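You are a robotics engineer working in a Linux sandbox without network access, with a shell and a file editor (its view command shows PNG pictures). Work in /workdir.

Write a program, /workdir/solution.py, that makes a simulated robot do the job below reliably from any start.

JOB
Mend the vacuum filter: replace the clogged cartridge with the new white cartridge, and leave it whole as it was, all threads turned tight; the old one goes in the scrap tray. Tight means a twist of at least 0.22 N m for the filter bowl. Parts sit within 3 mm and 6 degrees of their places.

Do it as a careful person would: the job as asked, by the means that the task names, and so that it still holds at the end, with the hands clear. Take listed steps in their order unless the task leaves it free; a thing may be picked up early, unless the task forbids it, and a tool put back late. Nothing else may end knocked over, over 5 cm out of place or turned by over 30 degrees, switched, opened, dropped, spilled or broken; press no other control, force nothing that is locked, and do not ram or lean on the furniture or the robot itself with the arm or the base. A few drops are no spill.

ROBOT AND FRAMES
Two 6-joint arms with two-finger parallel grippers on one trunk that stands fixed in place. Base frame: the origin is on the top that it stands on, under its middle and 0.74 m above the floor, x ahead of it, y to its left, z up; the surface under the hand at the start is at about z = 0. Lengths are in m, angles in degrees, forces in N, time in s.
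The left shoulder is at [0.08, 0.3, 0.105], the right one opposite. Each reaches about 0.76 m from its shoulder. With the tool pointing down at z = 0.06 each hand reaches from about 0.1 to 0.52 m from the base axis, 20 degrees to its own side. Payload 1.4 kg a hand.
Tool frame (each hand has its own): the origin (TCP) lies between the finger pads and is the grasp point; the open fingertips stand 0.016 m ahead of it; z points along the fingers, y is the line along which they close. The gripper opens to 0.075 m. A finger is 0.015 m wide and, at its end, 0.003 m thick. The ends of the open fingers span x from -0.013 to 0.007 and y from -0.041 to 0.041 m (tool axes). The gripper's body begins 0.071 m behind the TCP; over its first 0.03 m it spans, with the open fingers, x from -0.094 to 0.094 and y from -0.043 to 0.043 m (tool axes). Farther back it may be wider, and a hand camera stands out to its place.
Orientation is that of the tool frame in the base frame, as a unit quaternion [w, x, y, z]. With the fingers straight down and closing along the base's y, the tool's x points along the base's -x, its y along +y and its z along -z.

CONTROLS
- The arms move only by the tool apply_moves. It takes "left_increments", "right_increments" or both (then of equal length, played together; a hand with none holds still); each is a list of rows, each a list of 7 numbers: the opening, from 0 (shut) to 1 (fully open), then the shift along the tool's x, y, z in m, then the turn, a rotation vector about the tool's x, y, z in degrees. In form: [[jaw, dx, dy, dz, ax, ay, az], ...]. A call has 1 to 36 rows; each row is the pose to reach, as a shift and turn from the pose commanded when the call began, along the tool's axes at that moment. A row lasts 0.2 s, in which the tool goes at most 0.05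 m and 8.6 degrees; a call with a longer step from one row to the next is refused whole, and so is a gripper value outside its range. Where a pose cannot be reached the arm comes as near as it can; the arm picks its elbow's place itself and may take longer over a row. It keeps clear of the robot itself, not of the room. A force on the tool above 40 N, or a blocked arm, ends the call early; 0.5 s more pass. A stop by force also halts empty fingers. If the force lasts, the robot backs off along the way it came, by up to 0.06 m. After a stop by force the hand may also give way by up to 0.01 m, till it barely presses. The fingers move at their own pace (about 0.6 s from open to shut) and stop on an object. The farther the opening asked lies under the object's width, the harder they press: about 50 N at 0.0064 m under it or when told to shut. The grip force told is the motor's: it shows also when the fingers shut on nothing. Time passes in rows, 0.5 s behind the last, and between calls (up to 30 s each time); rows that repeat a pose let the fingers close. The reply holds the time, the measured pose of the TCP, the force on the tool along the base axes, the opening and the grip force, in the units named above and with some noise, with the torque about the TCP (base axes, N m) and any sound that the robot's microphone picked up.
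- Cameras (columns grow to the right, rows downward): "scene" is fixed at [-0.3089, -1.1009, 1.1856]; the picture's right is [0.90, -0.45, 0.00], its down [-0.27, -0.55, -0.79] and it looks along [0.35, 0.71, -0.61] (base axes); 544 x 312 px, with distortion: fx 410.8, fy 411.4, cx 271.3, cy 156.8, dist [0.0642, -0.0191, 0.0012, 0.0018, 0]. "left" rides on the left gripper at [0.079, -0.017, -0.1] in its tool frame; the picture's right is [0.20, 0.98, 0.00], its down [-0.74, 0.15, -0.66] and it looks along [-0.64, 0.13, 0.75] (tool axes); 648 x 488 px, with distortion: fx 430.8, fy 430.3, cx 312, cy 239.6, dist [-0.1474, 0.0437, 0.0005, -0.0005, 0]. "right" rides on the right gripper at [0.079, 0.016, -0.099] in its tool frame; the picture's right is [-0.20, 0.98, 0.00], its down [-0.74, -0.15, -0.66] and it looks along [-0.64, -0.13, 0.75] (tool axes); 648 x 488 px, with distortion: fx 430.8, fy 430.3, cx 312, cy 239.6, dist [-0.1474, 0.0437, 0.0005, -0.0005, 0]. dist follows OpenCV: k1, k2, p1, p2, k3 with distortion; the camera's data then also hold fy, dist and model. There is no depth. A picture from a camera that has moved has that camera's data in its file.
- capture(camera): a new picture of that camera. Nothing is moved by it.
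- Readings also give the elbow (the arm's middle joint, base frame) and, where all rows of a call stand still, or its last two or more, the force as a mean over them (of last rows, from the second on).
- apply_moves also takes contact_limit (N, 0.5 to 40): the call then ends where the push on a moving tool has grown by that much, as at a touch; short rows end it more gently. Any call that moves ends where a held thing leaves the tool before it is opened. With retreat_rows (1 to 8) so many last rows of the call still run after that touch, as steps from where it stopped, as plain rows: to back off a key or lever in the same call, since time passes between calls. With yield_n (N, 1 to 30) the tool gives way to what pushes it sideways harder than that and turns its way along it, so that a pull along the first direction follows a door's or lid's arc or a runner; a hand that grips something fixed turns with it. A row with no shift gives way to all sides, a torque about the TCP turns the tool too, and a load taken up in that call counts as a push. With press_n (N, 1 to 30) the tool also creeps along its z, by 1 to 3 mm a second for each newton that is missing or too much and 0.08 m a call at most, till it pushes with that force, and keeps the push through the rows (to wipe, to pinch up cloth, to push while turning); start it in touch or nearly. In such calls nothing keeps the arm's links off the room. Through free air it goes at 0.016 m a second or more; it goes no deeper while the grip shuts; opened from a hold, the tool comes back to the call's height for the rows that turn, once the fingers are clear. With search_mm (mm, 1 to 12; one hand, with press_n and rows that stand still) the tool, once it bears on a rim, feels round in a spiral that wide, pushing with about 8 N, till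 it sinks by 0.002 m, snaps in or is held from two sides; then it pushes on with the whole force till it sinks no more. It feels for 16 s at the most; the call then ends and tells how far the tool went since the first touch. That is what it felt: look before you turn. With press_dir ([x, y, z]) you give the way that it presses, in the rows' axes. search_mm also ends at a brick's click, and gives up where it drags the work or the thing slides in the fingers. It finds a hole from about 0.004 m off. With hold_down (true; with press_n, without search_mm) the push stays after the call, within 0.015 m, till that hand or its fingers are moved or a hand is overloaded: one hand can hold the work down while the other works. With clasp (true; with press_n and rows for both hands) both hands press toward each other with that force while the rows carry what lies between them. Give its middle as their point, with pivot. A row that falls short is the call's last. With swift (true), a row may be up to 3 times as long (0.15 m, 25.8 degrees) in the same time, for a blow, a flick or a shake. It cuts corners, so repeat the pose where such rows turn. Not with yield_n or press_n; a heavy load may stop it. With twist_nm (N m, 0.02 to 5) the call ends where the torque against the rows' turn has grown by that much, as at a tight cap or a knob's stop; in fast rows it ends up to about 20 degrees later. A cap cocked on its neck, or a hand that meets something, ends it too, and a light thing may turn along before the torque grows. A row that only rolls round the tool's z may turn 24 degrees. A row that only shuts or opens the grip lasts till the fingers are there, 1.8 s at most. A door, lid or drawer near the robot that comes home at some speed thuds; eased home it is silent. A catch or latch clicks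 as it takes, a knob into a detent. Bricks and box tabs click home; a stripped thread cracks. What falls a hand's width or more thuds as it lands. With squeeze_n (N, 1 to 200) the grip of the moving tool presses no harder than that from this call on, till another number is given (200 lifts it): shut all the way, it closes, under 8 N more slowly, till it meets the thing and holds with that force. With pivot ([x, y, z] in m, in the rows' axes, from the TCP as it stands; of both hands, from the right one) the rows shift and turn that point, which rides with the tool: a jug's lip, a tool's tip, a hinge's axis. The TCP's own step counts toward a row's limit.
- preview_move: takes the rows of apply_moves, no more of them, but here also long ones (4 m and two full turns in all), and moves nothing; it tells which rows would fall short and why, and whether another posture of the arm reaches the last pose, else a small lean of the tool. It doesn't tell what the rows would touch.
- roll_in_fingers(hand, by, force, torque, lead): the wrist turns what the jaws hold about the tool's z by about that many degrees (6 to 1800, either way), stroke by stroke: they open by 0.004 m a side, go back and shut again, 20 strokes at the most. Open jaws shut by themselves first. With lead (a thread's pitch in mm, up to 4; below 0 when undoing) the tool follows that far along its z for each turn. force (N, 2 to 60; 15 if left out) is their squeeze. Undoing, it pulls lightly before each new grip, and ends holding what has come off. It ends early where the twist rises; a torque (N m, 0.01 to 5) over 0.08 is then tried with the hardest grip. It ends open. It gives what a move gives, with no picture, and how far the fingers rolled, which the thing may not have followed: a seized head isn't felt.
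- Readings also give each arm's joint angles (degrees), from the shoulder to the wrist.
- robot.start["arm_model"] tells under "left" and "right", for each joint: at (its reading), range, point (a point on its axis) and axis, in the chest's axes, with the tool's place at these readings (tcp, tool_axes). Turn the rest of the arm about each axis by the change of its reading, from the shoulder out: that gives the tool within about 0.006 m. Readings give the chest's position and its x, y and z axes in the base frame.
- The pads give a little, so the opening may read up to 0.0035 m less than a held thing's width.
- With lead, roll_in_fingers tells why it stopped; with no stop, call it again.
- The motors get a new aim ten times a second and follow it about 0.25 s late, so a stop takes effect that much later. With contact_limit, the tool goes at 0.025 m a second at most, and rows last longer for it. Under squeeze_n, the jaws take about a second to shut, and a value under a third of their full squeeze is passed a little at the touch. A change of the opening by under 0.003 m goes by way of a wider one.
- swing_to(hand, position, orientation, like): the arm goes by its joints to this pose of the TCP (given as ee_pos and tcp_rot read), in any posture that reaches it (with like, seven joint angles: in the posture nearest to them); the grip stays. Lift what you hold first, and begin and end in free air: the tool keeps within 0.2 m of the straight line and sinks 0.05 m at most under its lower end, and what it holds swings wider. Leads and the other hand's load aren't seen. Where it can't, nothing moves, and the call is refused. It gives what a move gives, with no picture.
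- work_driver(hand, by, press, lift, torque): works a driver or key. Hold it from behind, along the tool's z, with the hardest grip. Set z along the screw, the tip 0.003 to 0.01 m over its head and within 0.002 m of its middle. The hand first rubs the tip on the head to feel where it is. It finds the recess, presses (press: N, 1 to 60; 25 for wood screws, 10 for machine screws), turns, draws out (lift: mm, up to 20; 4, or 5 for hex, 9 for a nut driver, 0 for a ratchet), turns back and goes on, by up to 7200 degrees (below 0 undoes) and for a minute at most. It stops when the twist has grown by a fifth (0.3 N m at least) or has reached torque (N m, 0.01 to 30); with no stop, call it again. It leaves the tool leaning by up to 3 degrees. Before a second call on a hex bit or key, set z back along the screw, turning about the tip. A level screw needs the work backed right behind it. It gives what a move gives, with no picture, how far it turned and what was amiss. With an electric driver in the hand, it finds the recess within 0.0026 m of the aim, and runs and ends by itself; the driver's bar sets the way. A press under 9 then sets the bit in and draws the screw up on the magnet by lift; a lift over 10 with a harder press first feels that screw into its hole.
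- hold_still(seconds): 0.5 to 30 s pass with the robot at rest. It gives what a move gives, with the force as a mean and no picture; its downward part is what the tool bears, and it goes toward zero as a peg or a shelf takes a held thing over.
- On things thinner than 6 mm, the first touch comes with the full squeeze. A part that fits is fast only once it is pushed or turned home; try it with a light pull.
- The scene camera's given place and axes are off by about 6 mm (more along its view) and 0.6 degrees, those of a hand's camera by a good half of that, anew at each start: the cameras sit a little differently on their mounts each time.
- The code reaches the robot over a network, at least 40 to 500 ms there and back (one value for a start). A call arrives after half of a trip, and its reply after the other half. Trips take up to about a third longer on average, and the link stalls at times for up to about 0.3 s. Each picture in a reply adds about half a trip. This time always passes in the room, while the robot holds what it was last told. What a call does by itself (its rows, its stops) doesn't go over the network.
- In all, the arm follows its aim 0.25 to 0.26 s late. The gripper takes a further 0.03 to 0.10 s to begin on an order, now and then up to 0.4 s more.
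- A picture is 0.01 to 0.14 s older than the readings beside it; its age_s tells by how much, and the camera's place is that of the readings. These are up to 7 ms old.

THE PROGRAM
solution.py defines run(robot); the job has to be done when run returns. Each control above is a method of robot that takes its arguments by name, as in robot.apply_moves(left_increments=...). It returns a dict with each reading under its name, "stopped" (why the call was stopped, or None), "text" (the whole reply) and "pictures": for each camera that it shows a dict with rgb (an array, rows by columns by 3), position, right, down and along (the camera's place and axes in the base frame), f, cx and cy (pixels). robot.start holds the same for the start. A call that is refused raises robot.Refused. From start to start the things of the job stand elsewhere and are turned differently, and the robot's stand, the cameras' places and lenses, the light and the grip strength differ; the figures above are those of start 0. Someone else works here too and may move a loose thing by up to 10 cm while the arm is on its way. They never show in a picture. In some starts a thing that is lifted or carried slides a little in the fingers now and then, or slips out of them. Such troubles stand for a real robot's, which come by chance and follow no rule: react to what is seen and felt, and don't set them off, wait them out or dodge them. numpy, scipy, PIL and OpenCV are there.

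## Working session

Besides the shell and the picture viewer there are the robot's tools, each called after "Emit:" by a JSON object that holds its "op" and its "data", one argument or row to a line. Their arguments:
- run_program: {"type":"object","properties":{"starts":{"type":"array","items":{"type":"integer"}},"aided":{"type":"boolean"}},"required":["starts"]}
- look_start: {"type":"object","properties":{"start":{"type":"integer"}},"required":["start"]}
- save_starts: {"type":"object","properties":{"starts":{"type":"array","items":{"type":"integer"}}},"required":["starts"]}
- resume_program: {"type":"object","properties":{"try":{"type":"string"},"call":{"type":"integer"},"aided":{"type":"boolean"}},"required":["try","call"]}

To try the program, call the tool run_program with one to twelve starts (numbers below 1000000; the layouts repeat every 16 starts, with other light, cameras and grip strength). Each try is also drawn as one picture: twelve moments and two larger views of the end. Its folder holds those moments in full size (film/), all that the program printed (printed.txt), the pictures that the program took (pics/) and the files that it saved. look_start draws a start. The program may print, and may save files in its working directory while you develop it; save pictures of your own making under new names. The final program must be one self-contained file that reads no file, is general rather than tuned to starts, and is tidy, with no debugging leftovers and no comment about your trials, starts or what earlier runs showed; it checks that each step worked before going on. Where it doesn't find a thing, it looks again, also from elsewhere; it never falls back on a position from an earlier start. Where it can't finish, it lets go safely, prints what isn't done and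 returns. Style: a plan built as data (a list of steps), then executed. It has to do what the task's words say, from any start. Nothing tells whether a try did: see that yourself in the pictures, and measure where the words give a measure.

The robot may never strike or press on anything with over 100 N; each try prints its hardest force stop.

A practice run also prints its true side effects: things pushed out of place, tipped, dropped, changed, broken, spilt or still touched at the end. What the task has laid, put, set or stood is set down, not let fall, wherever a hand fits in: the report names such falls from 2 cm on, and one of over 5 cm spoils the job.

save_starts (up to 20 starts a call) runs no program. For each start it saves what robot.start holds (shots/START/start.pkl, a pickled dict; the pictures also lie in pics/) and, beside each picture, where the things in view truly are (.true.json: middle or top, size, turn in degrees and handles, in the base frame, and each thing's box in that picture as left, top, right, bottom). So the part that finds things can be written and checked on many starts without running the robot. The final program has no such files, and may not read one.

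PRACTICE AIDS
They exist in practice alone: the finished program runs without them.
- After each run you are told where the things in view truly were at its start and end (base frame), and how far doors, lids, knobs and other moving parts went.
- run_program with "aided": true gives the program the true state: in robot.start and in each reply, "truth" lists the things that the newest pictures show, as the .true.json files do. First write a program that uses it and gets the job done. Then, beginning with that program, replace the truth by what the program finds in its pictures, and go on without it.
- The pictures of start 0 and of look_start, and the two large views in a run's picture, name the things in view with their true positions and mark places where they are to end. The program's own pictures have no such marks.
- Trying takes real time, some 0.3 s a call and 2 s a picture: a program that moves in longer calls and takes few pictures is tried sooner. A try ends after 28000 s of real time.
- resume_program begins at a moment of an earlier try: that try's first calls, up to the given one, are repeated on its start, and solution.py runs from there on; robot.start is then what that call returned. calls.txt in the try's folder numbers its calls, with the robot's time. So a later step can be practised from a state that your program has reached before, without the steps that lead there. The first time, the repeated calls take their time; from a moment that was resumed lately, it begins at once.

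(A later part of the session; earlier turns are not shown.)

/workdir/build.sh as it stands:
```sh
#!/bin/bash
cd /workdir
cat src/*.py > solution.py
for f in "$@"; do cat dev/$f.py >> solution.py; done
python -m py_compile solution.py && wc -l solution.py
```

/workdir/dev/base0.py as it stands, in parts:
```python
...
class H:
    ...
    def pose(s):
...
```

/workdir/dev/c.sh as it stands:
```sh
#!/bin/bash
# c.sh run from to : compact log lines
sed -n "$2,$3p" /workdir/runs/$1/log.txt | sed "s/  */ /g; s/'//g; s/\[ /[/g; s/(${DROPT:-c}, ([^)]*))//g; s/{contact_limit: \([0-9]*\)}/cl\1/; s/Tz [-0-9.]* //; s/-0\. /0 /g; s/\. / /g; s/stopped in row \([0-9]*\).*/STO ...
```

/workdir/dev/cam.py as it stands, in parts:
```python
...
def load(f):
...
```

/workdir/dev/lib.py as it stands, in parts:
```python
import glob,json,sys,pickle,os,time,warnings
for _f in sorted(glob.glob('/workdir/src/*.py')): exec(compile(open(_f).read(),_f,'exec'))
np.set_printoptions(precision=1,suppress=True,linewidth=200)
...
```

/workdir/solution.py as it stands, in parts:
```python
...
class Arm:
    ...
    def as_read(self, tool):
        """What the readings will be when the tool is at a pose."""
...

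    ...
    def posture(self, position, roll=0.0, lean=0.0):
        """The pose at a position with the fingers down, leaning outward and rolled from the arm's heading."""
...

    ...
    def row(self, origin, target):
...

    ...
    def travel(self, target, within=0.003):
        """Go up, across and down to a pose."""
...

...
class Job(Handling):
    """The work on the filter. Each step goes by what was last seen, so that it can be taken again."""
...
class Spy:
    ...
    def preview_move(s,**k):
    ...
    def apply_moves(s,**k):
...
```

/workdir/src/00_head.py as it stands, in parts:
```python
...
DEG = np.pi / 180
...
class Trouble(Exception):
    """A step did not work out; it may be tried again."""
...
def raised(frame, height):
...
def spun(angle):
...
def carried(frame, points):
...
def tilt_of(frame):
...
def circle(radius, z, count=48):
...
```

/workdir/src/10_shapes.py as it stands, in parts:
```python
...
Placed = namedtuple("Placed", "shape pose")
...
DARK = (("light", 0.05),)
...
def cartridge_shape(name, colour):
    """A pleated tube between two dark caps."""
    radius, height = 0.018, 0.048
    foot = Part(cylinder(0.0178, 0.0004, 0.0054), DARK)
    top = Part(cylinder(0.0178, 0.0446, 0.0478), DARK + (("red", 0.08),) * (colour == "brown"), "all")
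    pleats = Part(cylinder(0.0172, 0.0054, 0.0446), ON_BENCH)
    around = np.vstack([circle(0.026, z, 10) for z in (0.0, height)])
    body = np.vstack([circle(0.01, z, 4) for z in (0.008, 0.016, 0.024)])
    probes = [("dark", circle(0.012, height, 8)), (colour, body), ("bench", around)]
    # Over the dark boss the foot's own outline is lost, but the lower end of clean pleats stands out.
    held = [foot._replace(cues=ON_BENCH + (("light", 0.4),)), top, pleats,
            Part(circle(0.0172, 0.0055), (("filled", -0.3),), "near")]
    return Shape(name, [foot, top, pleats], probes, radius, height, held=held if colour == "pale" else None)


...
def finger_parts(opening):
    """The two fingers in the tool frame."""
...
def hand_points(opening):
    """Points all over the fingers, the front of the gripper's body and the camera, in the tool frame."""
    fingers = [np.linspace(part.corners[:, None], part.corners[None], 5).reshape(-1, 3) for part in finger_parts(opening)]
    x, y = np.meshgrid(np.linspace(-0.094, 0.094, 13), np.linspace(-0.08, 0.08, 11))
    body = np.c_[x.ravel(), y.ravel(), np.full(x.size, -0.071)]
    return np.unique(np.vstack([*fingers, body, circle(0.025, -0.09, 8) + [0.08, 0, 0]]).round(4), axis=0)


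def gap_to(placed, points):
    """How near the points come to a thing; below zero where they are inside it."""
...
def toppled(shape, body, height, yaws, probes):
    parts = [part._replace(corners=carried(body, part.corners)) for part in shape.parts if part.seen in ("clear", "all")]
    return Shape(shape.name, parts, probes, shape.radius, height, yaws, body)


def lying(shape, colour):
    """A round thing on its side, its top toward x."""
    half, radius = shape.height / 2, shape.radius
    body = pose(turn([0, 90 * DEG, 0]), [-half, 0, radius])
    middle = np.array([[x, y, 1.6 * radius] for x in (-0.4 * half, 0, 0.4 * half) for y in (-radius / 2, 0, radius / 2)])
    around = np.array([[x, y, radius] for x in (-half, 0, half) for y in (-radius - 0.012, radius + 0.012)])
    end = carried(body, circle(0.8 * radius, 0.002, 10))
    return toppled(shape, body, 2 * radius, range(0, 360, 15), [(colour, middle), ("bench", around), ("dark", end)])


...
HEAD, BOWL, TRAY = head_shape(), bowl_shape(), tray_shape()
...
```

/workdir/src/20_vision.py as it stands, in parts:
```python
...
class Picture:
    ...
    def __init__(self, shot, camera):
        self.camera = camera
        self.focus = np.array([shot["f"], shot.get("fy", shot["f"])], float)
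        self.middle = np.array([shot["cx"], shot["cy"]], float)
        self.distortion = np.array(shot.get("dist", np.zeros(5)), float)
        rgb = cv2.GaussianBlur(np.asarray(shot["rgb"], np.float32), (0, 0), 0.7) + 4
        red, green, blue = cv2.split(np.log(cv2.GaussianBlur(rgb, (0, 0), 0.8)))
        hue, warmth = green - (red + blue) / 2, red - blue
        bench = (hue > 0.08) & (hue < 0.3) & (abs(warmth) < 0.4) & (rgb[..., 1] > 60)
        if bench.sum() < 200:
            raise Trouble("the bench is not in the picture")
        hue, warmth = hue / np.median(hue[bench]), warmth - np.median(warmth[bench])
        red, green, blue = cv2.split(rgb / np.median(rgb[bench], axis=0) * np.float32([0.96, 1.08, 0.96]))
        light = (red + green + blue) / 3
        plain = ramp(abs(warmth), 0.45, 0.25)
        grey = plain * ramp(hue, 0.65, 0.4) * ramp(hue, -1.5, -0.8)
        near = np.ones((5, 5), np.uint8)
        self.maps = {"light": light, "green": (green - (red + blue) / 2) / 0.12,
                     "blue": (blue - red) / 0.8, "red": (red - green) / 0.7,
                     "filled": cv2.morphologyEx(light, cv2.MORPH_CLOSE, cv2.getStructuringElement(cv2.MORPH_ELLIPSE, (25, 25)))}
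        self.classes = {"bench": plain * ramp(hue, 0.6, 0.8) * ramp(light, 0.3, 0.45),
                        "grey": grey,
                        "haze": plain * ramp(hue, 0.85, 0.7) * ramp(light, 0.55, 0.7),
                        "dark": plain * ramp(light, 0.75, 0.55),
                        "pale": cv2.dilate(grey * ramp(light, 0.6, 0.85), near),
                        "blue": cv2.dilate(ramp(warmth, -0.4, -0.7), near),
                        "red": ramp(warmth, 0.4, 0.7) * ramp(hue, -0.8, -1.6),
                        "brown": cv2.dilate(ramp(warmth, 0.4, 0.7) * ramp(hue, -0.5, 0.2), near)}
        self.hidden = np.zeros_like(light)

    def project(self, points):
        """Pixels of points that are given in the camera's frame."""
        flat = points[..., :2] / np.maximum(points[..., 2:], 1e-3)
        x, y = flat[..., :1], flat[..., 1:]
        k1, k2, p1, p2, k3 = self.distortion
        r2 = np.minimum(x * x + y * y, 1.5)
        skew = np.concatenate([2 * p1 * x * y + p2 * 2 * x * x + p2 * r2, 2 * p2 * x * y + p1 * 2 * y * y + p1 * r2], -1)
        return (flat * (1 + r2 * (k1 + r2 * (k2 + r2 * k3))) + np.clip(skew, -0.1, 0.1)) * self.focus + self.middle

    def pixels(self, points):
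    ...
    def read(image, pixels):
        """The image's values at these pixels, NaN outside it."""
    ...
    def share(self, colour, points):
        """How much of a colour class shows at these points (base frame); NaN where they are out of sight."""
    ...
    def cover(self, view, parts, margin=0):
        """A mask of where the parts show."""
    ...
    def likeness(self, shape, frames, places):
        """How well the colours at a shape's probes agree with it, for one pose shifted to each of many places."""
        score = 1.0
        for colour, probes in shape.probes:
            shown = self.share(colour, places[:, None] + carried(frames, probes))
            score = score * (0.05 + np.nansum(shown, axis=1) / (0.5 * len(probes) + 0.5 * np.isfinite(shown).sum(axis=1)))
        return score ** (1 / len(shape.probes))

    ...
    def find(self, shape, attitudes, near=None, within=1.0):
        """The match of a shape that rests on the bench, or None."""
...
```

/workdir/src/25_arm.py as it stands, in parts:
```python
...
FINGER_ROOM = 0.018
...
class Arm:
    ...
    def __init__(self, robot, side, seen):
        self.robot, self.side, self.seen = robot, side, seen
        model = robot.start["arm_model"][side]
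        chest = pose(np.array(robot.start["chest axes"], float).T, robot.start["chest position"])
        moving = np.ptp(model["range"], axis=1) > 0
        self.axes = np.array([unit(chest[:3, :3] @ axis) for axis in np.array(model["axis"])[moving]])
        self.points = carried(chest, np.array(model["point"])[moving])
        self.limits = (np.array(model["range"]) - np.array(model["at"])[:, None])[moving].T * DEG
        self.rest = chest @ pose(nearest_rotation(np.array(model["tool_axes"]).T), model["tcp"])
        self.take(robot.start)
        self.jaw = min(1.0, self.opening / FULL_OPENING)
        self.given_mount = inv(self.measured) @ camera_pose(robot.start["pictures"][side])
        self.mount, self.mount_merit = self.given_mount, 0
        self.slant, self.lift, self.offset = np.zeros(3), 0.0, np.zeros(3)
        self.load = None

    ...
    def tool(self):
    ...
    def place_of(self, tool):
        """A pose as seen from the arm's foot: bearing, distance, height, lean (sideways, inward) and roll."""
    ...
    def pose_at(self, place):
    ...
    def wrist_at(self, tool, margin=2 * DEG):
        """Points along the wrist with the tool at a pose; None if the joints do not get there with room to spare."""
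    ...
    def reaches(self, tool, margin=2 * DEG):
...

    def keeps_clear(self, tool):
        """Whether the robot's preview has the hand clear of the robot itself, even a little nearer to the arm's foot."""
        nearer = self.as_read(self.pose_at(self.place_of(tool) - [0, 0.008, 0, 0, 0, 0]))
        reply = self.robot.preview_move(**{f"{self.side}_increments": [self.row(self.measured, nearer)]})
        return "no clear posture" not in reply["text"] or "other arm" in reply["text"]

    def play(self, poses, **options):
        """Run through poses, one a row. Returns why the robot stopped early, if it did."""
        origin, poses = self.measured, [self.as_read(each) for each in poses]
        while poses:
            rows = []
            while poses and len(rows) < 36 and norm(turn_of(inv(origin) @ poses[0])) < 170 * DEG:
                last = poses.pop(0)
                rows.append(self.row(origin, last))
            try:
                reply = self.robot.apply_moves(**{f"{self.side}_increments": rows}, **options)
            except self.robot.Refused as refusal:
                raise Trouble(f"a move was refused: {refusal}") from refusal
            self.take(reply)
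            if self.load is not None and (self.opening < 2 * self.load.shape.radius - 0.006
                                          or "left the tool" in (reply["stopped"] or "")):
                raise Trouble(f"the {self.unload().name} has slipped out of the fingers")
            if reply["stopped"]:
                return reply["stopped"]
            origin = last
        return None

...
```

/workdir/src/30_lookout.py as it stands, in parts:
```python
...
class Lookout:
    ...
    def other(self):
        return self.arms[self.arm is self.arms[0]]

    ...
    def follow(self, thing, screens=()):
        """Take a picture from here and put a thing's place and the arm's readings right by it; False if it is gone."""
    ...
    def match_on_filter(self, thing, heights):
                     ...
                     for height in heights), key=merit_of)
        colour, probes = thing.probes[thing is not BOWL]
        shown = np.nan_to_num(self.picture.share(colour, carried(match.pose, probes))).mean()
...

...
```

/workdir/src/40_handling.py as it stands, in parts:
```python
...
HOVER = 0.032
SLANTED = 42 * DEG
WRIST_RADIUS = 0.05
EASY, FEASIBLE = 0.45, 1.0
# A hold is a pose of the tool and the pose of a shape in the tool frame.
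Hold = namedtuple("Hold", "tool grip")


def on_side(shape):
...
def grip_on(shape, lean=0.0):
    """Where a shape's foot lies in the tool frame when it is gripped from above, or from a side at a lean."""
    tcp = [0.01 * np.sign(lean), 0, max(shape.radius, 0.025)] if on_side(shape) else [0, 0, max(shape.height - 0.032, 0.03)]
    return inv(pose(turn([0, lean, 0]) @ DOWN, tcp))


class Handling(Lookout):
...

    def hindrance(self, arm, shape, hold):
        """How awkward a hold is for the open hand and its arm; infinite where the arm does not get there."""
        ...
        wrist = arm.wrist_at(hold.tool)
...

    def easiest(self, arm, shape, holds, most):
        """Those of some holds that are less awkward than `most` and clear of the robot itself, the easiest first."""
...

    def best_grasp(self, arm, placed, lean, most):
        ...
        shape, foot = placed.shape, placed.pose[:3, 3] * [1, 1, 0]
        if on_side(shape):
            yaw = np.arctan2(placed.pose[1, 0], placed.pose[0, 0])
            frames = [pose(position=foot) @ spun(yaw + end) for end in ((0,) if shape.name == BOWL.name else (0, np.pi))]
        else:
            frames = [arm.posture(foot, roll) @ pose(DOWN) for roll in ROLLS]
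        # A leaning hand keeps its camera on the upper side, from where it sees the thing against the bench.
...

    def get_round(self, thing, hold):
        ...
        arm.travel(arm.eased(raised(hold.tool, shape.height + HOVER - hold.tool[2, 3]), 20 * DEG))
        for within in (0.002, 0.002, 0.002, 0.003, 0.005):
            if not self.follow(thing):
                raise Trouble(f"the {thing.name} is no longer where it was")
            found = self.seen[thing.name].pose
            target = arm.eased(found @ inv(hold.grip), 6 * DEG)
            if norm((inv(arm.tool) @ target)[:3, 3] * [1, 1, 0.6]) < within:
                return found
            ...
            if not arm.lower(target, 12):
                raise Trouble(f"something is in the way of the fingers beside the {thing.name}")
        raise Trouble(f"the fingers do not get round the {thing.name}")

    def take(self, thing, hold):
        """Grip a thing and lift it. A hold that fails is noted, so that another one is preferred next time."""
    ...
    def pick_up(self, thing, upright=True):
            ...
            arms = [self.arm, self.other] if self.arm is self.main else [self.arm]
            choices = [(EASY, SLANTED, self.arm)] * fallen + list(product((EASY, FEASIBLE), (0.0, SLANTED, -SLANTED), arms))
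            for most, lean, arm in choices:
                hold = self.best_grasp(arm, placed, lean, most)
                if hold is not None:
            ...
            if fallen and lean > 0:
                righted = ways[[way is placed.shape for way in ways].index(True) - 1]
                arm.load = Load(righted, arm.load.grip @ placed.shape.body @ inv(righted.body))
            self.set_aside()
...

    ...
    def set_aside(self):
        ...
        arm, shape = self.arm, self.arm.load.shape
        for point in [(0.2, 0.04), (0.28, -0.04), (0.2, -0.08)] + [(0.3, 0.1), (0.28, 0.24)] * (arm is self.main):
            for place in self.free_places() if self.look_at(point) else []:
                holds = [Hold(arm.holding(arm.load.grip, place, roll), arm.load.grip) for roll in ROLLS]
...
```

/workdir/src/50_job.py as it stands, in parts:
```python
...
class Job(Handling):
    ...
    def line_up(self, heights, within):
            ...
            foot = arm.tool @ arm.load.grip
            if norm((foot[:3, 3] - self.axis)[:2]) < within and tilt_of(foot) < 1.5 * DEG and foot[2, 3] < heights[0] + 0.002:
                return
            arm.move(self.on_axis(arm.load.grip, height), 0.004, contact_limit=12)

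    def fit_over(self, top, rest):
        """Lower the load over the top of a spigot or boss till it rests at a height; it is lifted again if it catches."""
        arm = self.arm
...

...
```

View /workdir/dev/o.png

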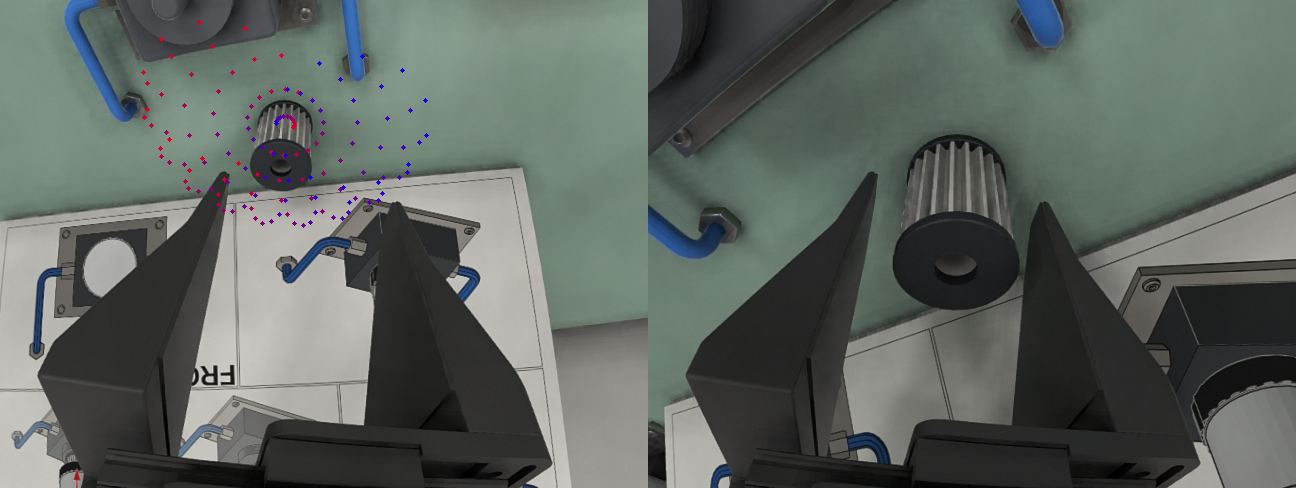

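```bash
cd /workdir; python - <<'E'
p='src/40_handling.py'; s=open(p).read()
old=s[s.index("    def hindrance("):s.index("    def easiest(")]
new='''    def cluttered(self, points, known, unsure):
        """The share of some points at which the last picture shows neither the bench nor one of the known things."""
        picture = self.picture
        masks = sum(picture.cover(inv(picture.camera) @ placed.pose, placed.shape.parts, 3) for placed in known)
        covered = picture.read(masks, picture.pixels(points)) > 0.5
        return np.nan_to_num(np.where(covered, np.nan, 1 - picture.share("bench", points)), nan=unsure).mean()

    def hindrance(self, arm, shape, hold):
        """How awkward a hold is for the open hand and its arm; infinite where the arm does not get there."""
        place = arm.place_of(raised(hold.tool, shape.height + HOVER - hold.tool[2, 3]))
        wrist = arm.wrist_at(hold.tool)
        if wrist is None or not any(arm.reaches(arm.pose_at(place - [0, 0, 0, 0, lean, 0])) for lean in (0, 8 * DEG)):
            return np.inf
        own = [Placed(shape, hold.tool @ hold.grip)]
        others = [placed for name, placed in self.seen.items() if name != shape.name]
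        if min(gap_to(placed, wrist) for placed in others) < WRIST_RADIUS:
            return np.inf
        hand = carried(hold.tool, hand_points(2 * shape.radius + FINGER_ROOM))
        gap = min(gap_to(placed, hand) for placed in others)
        under_wrist = np.nan_to_num(1 - self.picture.share("bench", wrist * [1, 1, 0])) * (wrist[:, 2] < 0.14)
        stretch = norm((wrist[0] - arm.points[0])[:2])
        misses = sum(norm((hold.tool - tool)[:3] * [0.1, 0.1, 0.1, 1]) < 0.04 for tool in self.missed)
        return (self.cluttered(hand[hand[:, 2] < 0.045], own, 0.15)
                + 0.5 * self.cluttered(carried(hold.tool, BODY_RIM) * [1, 1, 0], own + others, 0.0)
                + under_wrist.mean() + 40 * max(0.0, 0.012 - gap) + 15 * max(0.0, stretch - 0.46)
                + 0.03 * abs(place[5]) + 0.35 * misses)

'''
s=s.replace(old,new)
s=s.replace("WRIST_RADIUS = 0.05\n","WRIST_RADIUS = 0.05\nBODY_RIM = circle(WRIST_RADIUS, -0.071, 16) - [0.044, 0, 0]\n")
s=s.replace("""        for within in (0.002, 0.002, 0.002, 0.003, 0.005):
            if not self.follow(thing):
                raise Trouble(f"the {thing.name} is no longer where it was")
            found = self.seen[thing.name].pose
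""","""        if not self.follow(thing):
            raise Trouble(f"the {thing.name} is no longer where it was")
        for within in (0.002, 0.002, 0.002, 0.003, 0.005):
            found = self.seen[thing.name].pose
""")
s=s.replace("""                raise Trouble(f"something is in the way of the fingers beside the {thing.name}")
        raise Trouble(f"the fingers do not get round the {thing.name}")
""","""                raise Trouble(f"something is in the way of the fingers beside the {thing.name}")
            self.follow(thing)
        raise Trouble(f"the fingers do not get round the {thing.name}")
""")
open(p,'w').write(s)
E
./build.sh hooks
```

```text
1303 solution.py
```

Emit:
{"op": "run_program", "data": {
  "starts": [9,4,8,10,11,6],
  "aided": true
}}

```text
start 9: the program ran to its end; ended at 400 s after 210 calls; force stops 0; side effects: none; picture: runs/025_start9/film.png
truly, at the start (base frame, m): white cartridge middle [0.374, 0.172, 0.024], turned 102.0 degrees; filter bowl middle [0.27, 0.15, 0.074], turned -90.0 degrees; clogged cartridge middle [0.27, 0.15, 0.076], turned -90.0 degrees; scrap tray top [0.235, 0.338, 0.004], turned -88.0 degrees; scrap tray middle [0.235, 0.338, 0.018], turned -88.0 degrees; leaflet middle [0.519, 0.118, 0.133], turned -92.0 degrees; red cap middle [0.26, 0.445, 0.008], turned -180.0 degrees; blue plug middle [0.32, 0.504, 0.008], turned -90.0 degrees; suction cup pack middle [0.13, -0.21, 0.018], turned -80.0 degrees; blue plug middle [0.32, 0.592, 0.008], turned -90.0 degrees; blue lead middle [0.204, 0.548, 0.003]; black plug middle [0.32, 0.64, 0.008], turned -90.0 degrees; black lead middle [0.204, 0.684, 0.003]
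truly, at the end (base frame, m): white cartridge middle [0.27, 0.15, 0.076], turned -151.0 degrees; filter bowl middle [0.27, 0.15, 0.074], turned -96.0 degrees; clogged cartridge middle [0.234, 0.338, 0.028], turned -39.0 degrees; scrap tray top [0.235, 0.338, 0.004], turned -88.0 degrees; scrap tray middle [0.235, 0.338, 0.018], turned -88.0 degrees; leaflet middle [0.519, 0.118, 0.133], turned -92.0 degrees; suction cup pack middle [0.13, -0.21, 0.018], turned -80.0 degrees; red cap middle [0.26, 0.445, 0.008], turned -180.0 degrees; blue plug middle [0.32, 0.504, 0.008], turned -90.0 degrees; blue lead middle [0.204, 0.548, 0.003]
['The filter is mended.'] leant 0

start 4: the program ran to its end; ended at 430 s after 210 calls; force stops 0; side effects: none; picture: runs/025_start4/film.png
truly, at the start (base frame, m): white cartridge middle [0.393, 0.065, 0.024], turned -118.0 degrees; filter bowl middle [0.32, 0.1, 0.074], turned -90.0 degrees; clogged cartridge middle [0.32, 0.1, 0.076], turned -90.0 degrees; scrap tray top [0.321, 0.272, 0.004], turned -102.0 degrees; scrap tray middle [0.321, 0.272, 0.018], turned -102.0 degrees; red cap middle [0.31, 0.395, 0.008], turned -180.0 degrees; blue plug middle [0.37, 0.454, 0.008], turned -90.0 degrees; leaflet middle [0.561, 0.133, 0.133], turned -84.0 degrees; blue plug middle [0.37, 0.542, 0.008], turned -90.0 degrees; blue lead middle [0.254, 0.498, 0.003]; black plug middle [0.37, 0.59, 0.008], turned -90.0 degrees; black lead middle [0.254, 0.634, 0.003]; black plug middle [0.37, 0.678, 0.008], turned -90.0 degrees
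truly, at the end (base frame, m): white cartridge middle [0.32, 0.1, 0.076], turned -40.0 degrees; filter bowl middle [0.32, 0.1, 0.074], turned -90.0 degrees; clogged cartridge middle [0.32, 0.273, 0.028], turned -57.0 degrees; scrap tray top [0.321, 0.272, 0.004], turned -102.0 degrees; scrap tray middle [0.321, 0.272, 0.018], turned -102.0 degrees; leaflet middle [0.561, 0.133, 0.133], turned -84.0 degrees; blue plug middle [0.37, 0.454, 0.008], turned -90.0 degrees; blue lead middle [0.254, 0.498, 0.003]
['The filter is mended.'] leant 0

start 8: the program ran to its end; ended at 409 s after 213 calls; force stops 0; side effects: none; picture: runs/025_start8/film.png
truly, at the start (base frame, m): white cartridge middle [0.327, 0.093, 0.024], turned 43.0 degrees; filter bowl middle [0.32, 0.2, 0.074], turned -90.0 degrees; clogged cartridge middle [0.32, 0.2, 0.076], turned -90.0 degrees; scrap tray top [0.252, 0.375, 0.004], turned -115.0 degrees; leaflet middle [0.536, 0.225, 0.133], turned -89.0 degrees; scrap tray middle [0.252, 0.375, 0.018], turned -115.0 degrees; red cap middle [0.31, 0.495, 0.008], turned -180.0 degrees; blue plug middle [0.37, 0.554, 0.008], turned -90.0 degrees; blue lead middle [0.254, 0.598, 0.003]; blue plug middle [0.37, 0.642, 0.008], turned -90.0 degrees; black plug middle [0.37, 0.69, 0.008], turned -90.0 degrees
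truly, at the end (base frame, m): white cartridge middle [0.32, 0.2, 0.076], turned 99.0 degrees; filter bowl middle [0.32, 0.2, 0.074], turned -89.0 degrees; clogged cartridge middle [0.252, 0.377, 0.028], turned -50.0 degrees; scrap tray top [0.252, 0.375, 0.004], turned -115.0 degrees; scrap tray middle [0.252, 0.375, 0.018], turned -115.0 degrees; leaflet middle [0.536, 0.225, 0.133], turned -89.0 degrees; blue plug middle [0.37, 0.554, 0.008], turned -90.0 degrees; blue lead middle [0.254, 0.598, 0.003]
['the bowl is no longer where it was', 'The filter is mended.'] leant 0

start 10: the program ran to its end; ended at 457 s after 251 calls; force stops 0; side effects: none; picture: runs/025_start10/film.png
truly, at the start (base frame, m): white cartridge middle [0.344, -0.152, 0.024], turned -100.0 degrees; filter bowl middle [0.32, 0.1, 0.074], turned -90.0 degrees; clogged cartridge middle [0.32, 0.1, 0.076], turned -90.0 degrees; scrap tray top [0.289, 0.266, 0.004], turned -77.0 degrees; scrap tray middle [0.289, 0.266, 0.018], turned -77.0 degrees; red cap middle [0.31, 0.395, 0.008], turned -180.0 degrees; blue plug middle [0.37, 0.454, 0.008], turned -90.0 degrees; leaflet middle [0.522, 0.066, 0.133], turned -96.0 degrees; blue plug middle [0.37, 0.542, 0.008], turned -90.0 degrees; blue lead middle [0.254, 0.498, 0.003]; black plug middle [0.37, 0.59, 0.008], turned -90.0 degrees; black lead middle [0.254, 0.634, 0.003]
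truly, at the end (base frame, m): white cartridge middle [0.32, 0.1, 0.076], turned 38.0 degrees; filter bowl middle [0.32, 0.1, 0.074], turned -173.0 degrees; clogged cartridge middle [0.286, 0.266, 0.028], turned -61.0 degrees; scrap tray top [0.289, 0.266, 0.004], turned -77.0 degrees; scrap tray middle [0.289, 0.266, 0.018], turned -77.0 degrees; leaflet middle [0.522, 0.066, 0.133], turned -96.0 degrees; red cap middle [0.31, 0.395, 0.008], turned -180.0 degrees; blue plug middle [0.37, 0.454, 0.008], turned -90.0 degrees; blue lead middle [0.254, 0.498, 0.003]
['The filter is mended.'] leant 0

start 11: the program ran to its end; ended at 505 s after 247 calls; force stops 0; side effects: none; picture: runs/025_start11/film.png
truly, at the start (base frame, m): white cartridge middle [0.303, -0.183, 0.024], turned -167.0 degrees; filter bowl middle [0.32, 0.1, 0.074], turned -90.0 degrees; clogged cartridge middle [0.32, 0.1, 0.076], turned -90.0 degrees; scrap tray top [0.374, 0.28, 0.004], turned -108.0 degrees; scrap tray middle [0.374, 0.28, 0.018], turned -108.0 degrees; red cap middle [0.31, 0.395, 0.008], turned -180.0 degrees; blue plug middle [0.37, 0.454, 0.008], turned -90.0 degrees; leaflet middle [0.599, 0.168, 0.133], turned -94.0 degrees; blue plug middle [0.37, 0.542, 0.008], turned -90.0 degrees; blue lead middle [0.254, 0.498, 0.003]; black plug middle [0.37, 0.59, 0.008], turned -90.0 degrees; black lead middle [0.254, 0.634, 0.003]
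truly, at the end (base frame, m): white cartridge middle [0.32, 0.1, 0.076], turned 170.0 degrees; filter bowl middle [0.32, 0.1, 0.074], turned 163.0 degrees; clogged cartridge middle [0.374, 0.281, 0.028], turned -55.0 degrees; scrap tray top [0.374, 0.28, 0.004], turned -108.0 degrees; scrap tray middle [0.374, 0.28, 0.018], turned -108.0 degrees; red cap middle [0.31, 0.395, 0.008], turned -180.0 degrees; leaflet middle [0.599, 0.168, 0.133], turned -94.0 degrees; blue plug middle [0.37, 0.454, 0.008], turned -90.0 degrees; blue lead middle [0.254, 0.498, 0.003]
['The filter is mended.'] leant 0

start 6: the program ran to its end; ended at 482 s after 240 calls; force stops 0; side effects: none; picture: runs/025_start6/film.png
truly, at the start (base frame, m): white cartridge middle [0.426, 0.01, 0.024], turned 121.0 degrees; filter bowl middle [0.32, 0.2, 0.074], turned -90.0 degrees; clogged cartridge middle [0.32, 0.2, 0.076], turned -90.0 degrees; scrap tray top [0.266, 0.339, 0.004], turned -100.0 degrees; scrap tray middle [0.266, 0.339, 0.018], turned -100.0 degrees; leaflet middle [0.593, 0.27, 0.133], turned -92.0 degrees; red cap middle [0.31, 0.495, 0.008], turned -180.0 degrees; suction cup pack middle [0.18, -0.16, 0.018], turned -80.0 degrees; blue plug middle [0.37, 0.554, 0.008], turned -90.0 degrees; label feeder middle [0.396, -0.735, 0.038], turned -90.0 degrees
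truly, at the end (base frame, m): white cartridge middle [0.32, 0.2, 0.076], turned -109.0 degrees; filter bowl middle [0.32, 0.2, 0.074], turned -116.0 degrees; clogged cartridge middle [0.267, 0.338, 0.028], turned -59.0 degrees; scrap tray top [0.266, 0.339, 0.004], turned -100.0 degrees; scrap tray middle [0.266, 0.339, 0.018], turned -100.0 degrees; suction cup pack middle [0.18, -0.16, 0.018], turned -80.0 degrees; red cap middle [0.31, 0.495, 0.008], turned -180.0 degrees; leaflet middle [0.593, 0.27, 0.133], turned -92.0 degrees; blue plug middle [0.37, 0.554, 0.008], turned -90.0 degrees; label feeder middle [0.396, -0.735, 0.038], turned -90.0 degrees
['the white cartridge is no longer where it was', 'The filter is mended.'] leant 0
```

```bash
cd /workdir; for r in 025_start8 025_start6; do f=runs/$r/log.txt; n=$(grep -n "no longer" $f | head -1 | cut -d: -f1); dev/c.sh $r $((n-9)) $((n+22)) | grep -v "^ #[0-9]* [lr] t"; echo; done
```

```text
 STEP set the bowl on its thread
 #124 look l tool [155.5 87.5 154.9] (w, ([320, 200, 76], 99.0, 0)) (b, ([171, 53, 34], -161.0, 0)) 
 found bowl h0 [169 49.8 1.3] [-0.9 0 0 ] 0.95 124
 best_grasp left lean 0 most 0.45 cost 0.11 place [-66.5 273.2 36 0 0 20 ]
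 #129 look l tool [168.6 51.2 101 ] (w, ([320, 200, 76], 99.0, 0)) (b, ([189, 105, 34], -161.0, 0)) 
set the bowl on its thread: the bowl is no longer where it was
 #133 look l tool [284.5 210.1 155.4] (w, ([320, 200, 76], 99.0, 0)) (b, ([189, 105, 34], -161.0, 0)) 
 level -> [319.2 195.1 0 ] yaw -3.4 slant [0.4 -0.7] lift 0.6 roll -0 last fit 0.98 225
 match_on_filter (bowl, None)
 match_on_filter (clogg, None)
 match_on_filter (white, 0.73 78 z51.6)
 #135 look l tool [153.4 87.9 155.9] (w, ([320, 200, 76], 99.0, 0)) (b, ([189, 105, 34], -161.0, 0)) 
 found bowl h0 [189.4 100.4 1.1] [-0.6 0.1 0 ] 0.94 133
 best_grasp left lean 0 most 0.45 cost 0.11 place [-57.1 238.1 36 0 0 -40 ]
 #140 look l tool [190 101.8 100 ] (w, ([320, 200, 76], 99.0, 0)) (b, ([189, 105, 34], -161.0, 0)) 
 level -> [190.1 103.8 0 ] yaw -97.1 slant [0.7 -0.3] lift 0.1 roll -40 last fit 0.74 146
 #143 look l tool [191.5 103.9 37.2] (w, ([320, 200, 76], 99.0, 0)) (b, ([189, 105, 34], -161.0, 0)) 
 level -> [189.3 103.8 0 ] yaw -97.1 slant [0.8 -0.2] lift 0.4 roll -41 last fit 0.80 237

 STEP fit the white cartridge
 #120 look l tool [356.6 49.2 157.3] (w, ([426, 10, 24], 121.0, 0)) (b, ([213, 89, 34], -88.0, 0)) 
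 found white h0 [423.5 6.2 0.1] [-0.6 0.3 0 ] 0.93 86
 best_grasp left lean 0 most 0.45 cost 0.14 place [-38.9 467.4 30 0 0 -120 ]
 #125 look l tool [421.6 6.3 80.1] (w, ([419, 74, 24], 120.0, 0)) (b, ([213, 89, 34], -88.0, 0)) 
fit the white cartridge: the white cartridge is no longer where it was
 #129 look l tool [281 215.8 154.9] (w, ([419, 74, 24], 120.0, 0)) (b, ([213, 89, 34], -88.0, 0)) 
 level -> [317.8 197.9 0 ] yaw -1.2 slant [1.4 -1.1] lift 0.4 roll -0 last fit 0.99 236
 match_on_filter (bowl, None)
 match_on_filter (clogg, None)
 match_on_filter (white, None)
 #131 look l tool [364.3 55.7 154 ] (w, ([419, 74, 24], 120.0, 0)) (b, ([213, 89, 34], -88.0, 0)) 
 found white h0 [419.4 72 0.5] [-0.2 -0.4 0 ] 0.93 99
 best_grasp left lean 0 most 0.45 cost 0.10 place [-32.4 425.6 30 0 0 -120 ]
 #136 look l tool [416.9 72.8 81 ] (w, ([419, 74, 24], 120.0, 0)) (b, ([213, 89, 34], -88.0, 0)) 
 level -> [419.1 75.5 0 ] yaw 27.6 slant [1.9 -0.7] lift 1.2 roll -120 last fit 0.93 126
 #141 look l tool [417.3 75 32.5] (w, ([419, 74, 24], 120.0, 0)) (b, ([213, 89, 34], -88.0, 0)) 
```

```bash
cd /workdir; grep -h "preview" runs/02[2-5]*/log.txt | sed 's/short by.*degrees;/../' | sort | uniq -c | sort -rn | head; grep -h "best_grasp\|hover" runs/025_start1[01]/log.txt; cat dev/probe.py | head -30; cp solution.py /tmp/sol_hooks.py; cat src/*.py > solution.py; cat >> solution.py <<'E'

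def run(robot):
    job = Job(robot); l, r = job.arms
    l.travel(l.posture([0.3, -0.05, 0.155]))
    for p in ([0.3,-0.05,0.03],[0.3,-0.1,0.03],[0.33,-0.13,0.03],[0.25,0.0,0.03]):
        t = r.as_read(r.posture(p))
        print(p, robot.preview_move(right_increments=[r.row(r.measured, t)])["text"][:400])
E
```

```text
     22      preview left hand would fall short: row 1 (row 1: the arm would meet the robot's body; .. no clear posture reaches the last po
      5      preview left hand would fall short: row 1 (row 1: the arm would meet the robot's body; .. no clear posture reaches the last pos
      2      preview right hand would fall short: row 1 (row 1: the arm would meet the other arm; .. no clear posture reaches the last pose
      1      preview right hand would fall short: row 1 (row 1: the arm would meet the other arm; .. no clear posture reaches the last pose 
      1      preview left hand would fall short: row 1 (row 1: the arm would meet the robot's body; .. another posture of the arm reaches th
      1      preview left hand would fall short: row 1 (row 1: the arm would meet the robot's body; .. another posture of the arm reaches t
     hover [170.  50.   0.] [-66.4 273.7  85.7  -0.   -0.5  20.2]
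     hover [289.6 268.    4. ] [ -8.2 231.   83.8  -0.1   0.2   0.1]
     best_grasp left lean 0 most 0.45 None
     best_grasp right lean 0 most 0.45 cost 0.12 place [ 27.5 326.8  30.    0.   -0.  -60. ]
     best_grasp right lean 0 most 0.45 cost 0.06 place [ 29.8 324.6  30.    0.   -0.    0. ]
     hover [290. -50.   0.] [ 47.2 340.4  79.7  -0.1   0.1 -19.7]
     best_grasp left lean 0 most 0.45 cost 0.08 place [ -55.9  423.3   30.     0.    -0.  -120. ]
     best_grasp left lean 0 most 0.45 cost 0.12 place [-66.1 272.6  36.    0.   -0.   60. ]
     hover [170.  30.   0.] [-67.8 290.   83.8  -0.2  -0.4  -0. ]
     hover [373.7 279.6   4. ] [ -3.7 311.5  84.4  -0.1   0.4  -0. ]
     best_grasp left lean 0 most 0.45 None
     best_grasp right lean 0 most 0.45 cost 0.06 place [ 24.3 262.   30.    0.   -0.   80. ]
     best_grasp right lean 0 most 0.45 cost 0.00 place [ 26.1 267.4  30.    0.   -0.    0. ]
     hover [290. -50.   0.] [ 47.5 340.8  82.5   0.4   0.  -20.5]
     best_grasp left lean 0 most 0.45 cost 0.04 place [-57.7 422.2  30.    0.   -0.   40. ]
     best_grasp left lean 0 most 0.45 cost 0.11 place [-67.5 292.7  36.    0.   -0.   60. ]

def run(robot):
    job=Job(robot); arm=job.arm
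    arm.go(arm.pose_at([0,.2,.15,0,0,0]))
    def prev(T):
        rel=inv(arm.measured)@T
        t=robot.preview_move(left_increments=[[0.72,*rel[:3,3].tolist(),*(turn_of(rel)/DEG).tolist()]])['text']
        return '.' if 'every row' in t else ('B' if 'body' in t else 'j' if 'joint' in t else '?') if 'no clear posture' in t else 'p'
    rs=np.arange(.06,.181,.02)
    with open('map.txt','w') as f:
        print(robot.start['arm_model']['left']['range'],file=f)
        for bearing in (0,-60):
            for lean in (0,15,30,45):
                print('bearing',bearing,'inward lean',lean,' '.join('%4d:'%roll+''.join(prev(arm.pose_at([bearing*DEG,r,.03,0,lean*DEG,roll*DEG])) for r in rs) for roll in (-150,-90,-45,0,45,90,150,179)),file=f)
        for z in (.05,.07,.09,.11,.13,.15):
            print('z',z,' '.join('%4d:'%roll+''.join(prev(arm.pose_at([0,r,z,0,0,roll*DEG])) for r in rs) for roll in (-90,0,90,179)),file=f)
```

Emit:
{"op": "run_program", "data": {
  "starts": [0],
  "aided": true
}}

```text
start 0: the program ran to its end; ended at 8 s after 9 calls; force stops 0; side effects: none; picture: runs/026_start0/film.png
truly, at the start (base frame, m): white cartridge middle [0.2, 0.012, 0.024], turned -123.0 degrees; filter bowl middle [0.32, 0.1, 0.074], turned -90.0 degrees; clogged cartridge middle [0.32, 0.1, 0.076], turned -90.0 degrees; scrap tray top [0.263, 0.241, 0.004], turned -85.0 degrees; red cap middle [0.31, 0.395, 0.008], turned -180.0 degrees; scrap tray middle [0.263, 0.241, 0.018], turned -85.0 degrees; blue plug middle [0.37, 0.454, 0.008], turned -90.0 degrees; suction cup pack middle [0.18, -0.26, 0.018], turned -80.0 degrees; leaflet middle [0.58, 0.092, 0.133], turned -86.0 degrees; blue plug middle [0.37, 0.542, 0.008], turned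 -90.0 degrees; blue lead middle [0.254, 0.498, 0.003]; black plug middle [0.37, 0.59, 0.008], turned -90.0 degrees; black lead middle [0.254, 0.634, 0.003]; black plug middle [0.37, 0.678, 0.008], turned -90.0 degrees
truly, at the end (base frame, m): white cartridge middle [0.2, 0.012, 0.024], turned -123.0 degrees; filter bowl middle [0.32, 0.1, 0.074], turned -90.0 degrees; clogged cartridge middle [0.32, 0.1, 0.076], turned -90.0 degrees; scrap tray top [0.263, 0.241, 0.004], turned -85.0 degrees; leaflet middle [0.58, 0.092, 0.133], turned -86.0 degrees; scrap tray middle [0.263, 0.241, 0.018], turned -85.0 degrees; suction cup pack middle [0.18, -0.26, 0.018], turned -80.0 degrees; red cap middle [0.31, 0.395, 0.008], turned -180.0 degrees; blue plug middle [0.37, 0.454, 0.008], turned -90.0 degrees; blue lead middle [0.254, 0.498, 0.003]; blue plug middle [0.37, 0.542, 0.008], turned -90.0 degrees; black plug middle [0.37, 0.59, 0.008], turned -90.0 degrees
[0.3, -0.05, 0.03] every row is in reach
[0.3, -0.1, 0.03] every row is in reach
[0.33, -0.13, 0.03] every row is in reach
[0.25, 0.0, 0.03] every row is in reach
```

```bash
cd /workdir; python - <<'E'
p='src/25_arm.py'; s=open(p).read()
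s=s.replace('''    def keeps_clear(self, tool):''','''    def send(self, control, rows, **options):
        try:
            return control(**{f"{self.side}_increments": rows}, **options)
        except self.robot.Refused as refusal:
            raise Trouble(f"a move was refused: {refusal}") from refusal

    def keeps_clear(self, tool):''')
s=s.replace('''        reply = self.robot.preview_move(**{f"{self.side}_increments": [self.row(self.measured, nearer)]})
        return "no clear posture" not in reply["text"] or "other arm" in reply["text"]
''','''        text = self.send(self.robot.preview_move, [self.row(self.measured, nearer)])["text"]
        return "no clear posture" not in text or "other arm" in text
''')
s=s.replace('''            try:
                reply = self.robot.apply_moves(**{f"{self.side}_increments": rows}, **options)
            except self.robot.Refused as refusal:
                raise Trouble(f"a move was refused: {refusal}") from refusal
''','''            reply = self.send(self.robot.apply_moves, rows, **options)
''')
open(p,'w').write(s)
E
./build.sh; awk 'length>120 {print FILENAME":"FNR": "length}' src/*.py; python -m pyflakes solution.py 2>&1 | head; python - <<'E'
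import ast,re
s=open('/workdir/solution.py').read(); t=ast.parse(s)
names=set()
for n in ast.walk(t):
    if isinstance(n,(ast.FunctionDef,ast.ClassDef)): names.add(n.name)
for n in t.body:
    if isinstance(n,ast.Assign):
        for x in ast.walk(n.targets[0]):
            if isinstance(x,ast.Name): names.add(x.id)
print([n for n in names if len(re.findall(r'\b'+n+r'\b',s))<2])
E
```

```text
1239 solution.py
src/10_shapes.py:89: 122
src/10_shapes.py:103: 121
src/10_shapes.py:111: 121
src/20_vision.py:40: 128
src/20_vision.py:57: 121
src/20_vision.py:164: 122
src/25_arm.py:104: 121
src/40_handling.py:20: 124
src/40_handling.py:68: 121
src/40_handling.py:114: 124
src/50_job.py:80: 126
src/50_job.py:85: 122
python3.13: No module named pyflakes
[]
```

```bash
cd /workdir; cp -r src /tmp/src_before_tidy; python - <<'E'
def sub(p,*pairs):
    s=open(p).read()
    for a,b in pairs:
        assert s.count(a)==1,(p,a,s.count(a))
        s=s.replace(a,b)
    open(p,'w').write(s)
sub('src/10_shapes.py',
('''    fingers = [np.linspace(part.corners[:, None], part.corners[None], 5).reshape(-1, 3) for part in finger_parts(opening)]
''','''    fingers = [np.linspace(corners[:, None], corners[None], 5).reshape(-1, 3) for corners, *_ in finger_parts(opening)]
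'''),
('''    parts = [part._replace(corners=carried(body, part.corners)) for part in shape.parts if part.seen in ("clear", "all")]
''','''    """A shape as it rests with its upright frame at `body`."""
    parts = [part._replace(corners=carried(body, part.corners)) for part in shape.parts
             if part.seen in ("clear", "all")]
'''),
('''    middle = np.array([[x, y, 1.6 * radius] for x in (-0.4 * half, 0, 0.4 * half) for y in (-radius / 2, 0, radius / 2)])
''','''    middle = np.array([[x * half, y * radius, 1.6 * radius] for x in (-0.4, 0, 0.4) for y in (-0.5, 0, 0.5)])
'''),
('''DARK + (("red", 0.08),) * (colour == "brown"), "all")''','''DARK + (("red", 0.08),) if colour == "brown" else DARK, "all")'''))
sub('src/20_vision.py',
('''        near = np.ones((5, 5), np.uint8)
''','''        near, disc = np.ones((5, 5), np.uint8), cv2.getStructuringElement(cv2.MORPH_ELLIPSE, (25, 25))
'''),
('''cv2.MORPH_CLOSE, cv2.getStructuringElement(cv2.MORPH_ELLIPSE, (25, 25)))}''','''cv2.MORPH_CLOSE, disc)}'''),
('''        skew = np.concatenate([2 * p1 * x * y + p2 * 2 * x * x + p2 * r2, 2 * p2 * x * y + p1 * 2 * y * y + p1 * r2], -1)
''','''        skew = np.concatenate([2 * p1 * x * y + p2 * (2 * x * x + r2), 2 * p2 * x * y + p1 * (2 * y * y + r2)], -1)
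'''),
('''            score = score * (0.05 + np.nansum(shown, axis=1) / (0.5 * len(probes) + 0.5 * np.isfinite(shown).sum(axis=1)))
''','''            in_sight = np.isfinite(shown).sum(axis=1)
            score = score * (0.05 + 2 * np.nansum(shown, axis=1) / (len(probes) + in_sight))
'''),
('''        grid = (pixels[:, None] + normals[:, None] * at[:, None])[None] + np.array([-1, 0, 1])[:, None, None, None] \\
            * sideways[None, :, None]
''','''        grid = np.array([(pixels + side * sideways)[:, None] + normals[:, None] * at[:, None] for side in (-1, 0, 1)])
'''))
sub('src/25_arm.py',
('''"""Whether the robot's preview has the hand clear of the robot itself, even a little nearer to the arm's foot."""''',
 '''"""Whether the preview has the hand clear of the robot itself, even a little nearer to the arm's foot."""'''))
sub('src/30_lookout.py',
('''        return self.arms[self.arm is self.arms[0]]''','''        return next(arm for arm in self.arms if arm is not self.arm)'''),
('''thing.probes[thing is not BOWL]''','''thing.probes[0 if thing is BOWL else 1]'''))
sub('src/40_handling.py',
('''    tcp = [0.01 * np.sign(lean), 0, max(shape.radius, 0.025)] if on_side(shape) else [0, 0, max(shape.height - 0.032, 0.03)]
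''','''    if on_side(shape):
        tcp = [0.01 * np.sign(lean), 0, max(shape.radius, 0.025)]
    else:
        tcp = [0, 0, max(shape.height - 0.032, 0.03)]
'''),
('''            frames = [pose(position=foot) @ spun(yaw + end) for end in ((0,) if shape.name == BOWL.name else (0, np.pi))]
''','''            ends = (0,) if shape.name == BOWL.name else (0, np.pi)
            frames = [pose(position=foot) @ spun(yaw + end) for end in ends]
'''),
('''            choices = [(EASY, SLANTED, self.arm)] * fallen + list(product((EASY, FEASIBLE), (0.0, SLANTED, -SLANTED), arms))
            for most, lean, arm in choices:
''','''            choices = [(EASY, SLANTED, self.arm)] if fallen else []
            for most, lean, arm in choices + list(product((EASY, FEASIBLE), (0.0, SLANTED, -SLANTED), arms)):
'''),
('''                righted = ways[[way is placed.shape for way in ways].index(True) - 1]
''','''                righted = next(way for way, after in zip(ways, ways[1:]) if after is placed.shape)
'''),
('''        for point in [(0.2, 0.04), (0.28, -0.04), (0.2, -0.08)] + [(0.3, 0.1), (0.28, 0.24)] * (arm is self.main):
''','''        for point in BETWEEN_ARMS + (BY_THE_FILTER if arm is self.main else []):
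'''),
('''EASY, FEASIBLE = 0.45, 1.0
''','''EASY, FEASIBLE = 0.45, 1.0
# Where to look for a free place.
BETWEEN_ARMS, FARTHER_ON = [(0.2, 0.04), (0.28, -0.04), (0.2, -0.08)], [(0.3, 0.1), (0.28, 0.24)]
'''))
sub('src/40_handling.py',('BY_THE_FILTER','FARTHER_ON'))
sub('src/50_job.py',
('''            if norm((foot[:3, 3] - self.axis)[:2]) < within and tilt_of(foot) < 1.5 * DEG and foot[2, 3] < heights[0] + 0.002:
''','''            centred = norm((foot[:3, 3] - self.axis)[:2]) < within and tilt_of(foot) < 1.5 * DEG
            if centred and foot[2, 3] < heights[0] + 0.002:
'''),
('''"""Lower the load over the top of a spigot or boss till it rests at a height; it is lifted again if it catches."""''',
 '''"""Lower the load over the top of a spigot or boss till it rests at a height; lift it again if it catches."""'''))
E
./build.sh; awk 'length>120 {print FILENAME":"FNR": "length}' src/*.py; python - <<'E'
import glob,numpy as np
A={};B={}
for d,g in (('/tmp/src_before_tidy',A),('/workdir/src',B)):
    for f in sorted(glob.glob(d+'/*.py')): exec(compile(open(f).read(),f,'exec'),g)
import json,cv2
f='/workdir/runs/025_start9/pics/003_left.png'; d=json.load(open(f.replace('png','json'))); d['rgb']=cv2.imread(f)[...,::-1].copy()
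for g in (A,B):
    p=g['Picture'](d,g['camera_pose'](d)); H=g['HEAD']
    m=p.find(H,[g['spun'](y*g['DEG']) for y in H.yaws]); print(m.pose[:3,3],m[1:], g['hand_points'](.05).sum(), g['RESTING']['bowl'][1].probes[0][1].sum(), g['CLOGGED'].parts[1].cues, g['WHITE'].parts[1].cues)
E
```

```text
1248 solution.py
[ 0.27022637  0.15616121 -0.00173611] (0.8032258064516129, 249) -19.494799999999998 0.38880000000000003 (('light', 0.05), ('red', 0.08)) (('light', 0.05),)
[ 0.27022637  0.15616121 -0.00173611] (0.8032258064516129, 249) -19.494799999999998 0.38880000000000003 (('light', 0.05), ('red', 0.08)) (('light', 0.05),)
```

```bash
cd /workdir; ./build.sh; md5sum solution.py; grep -c "truth\|open(" solution.py
```

```text
1248 solution.py
76cd10b4029419b34ebc82d35e243b36  solution.py
0
```

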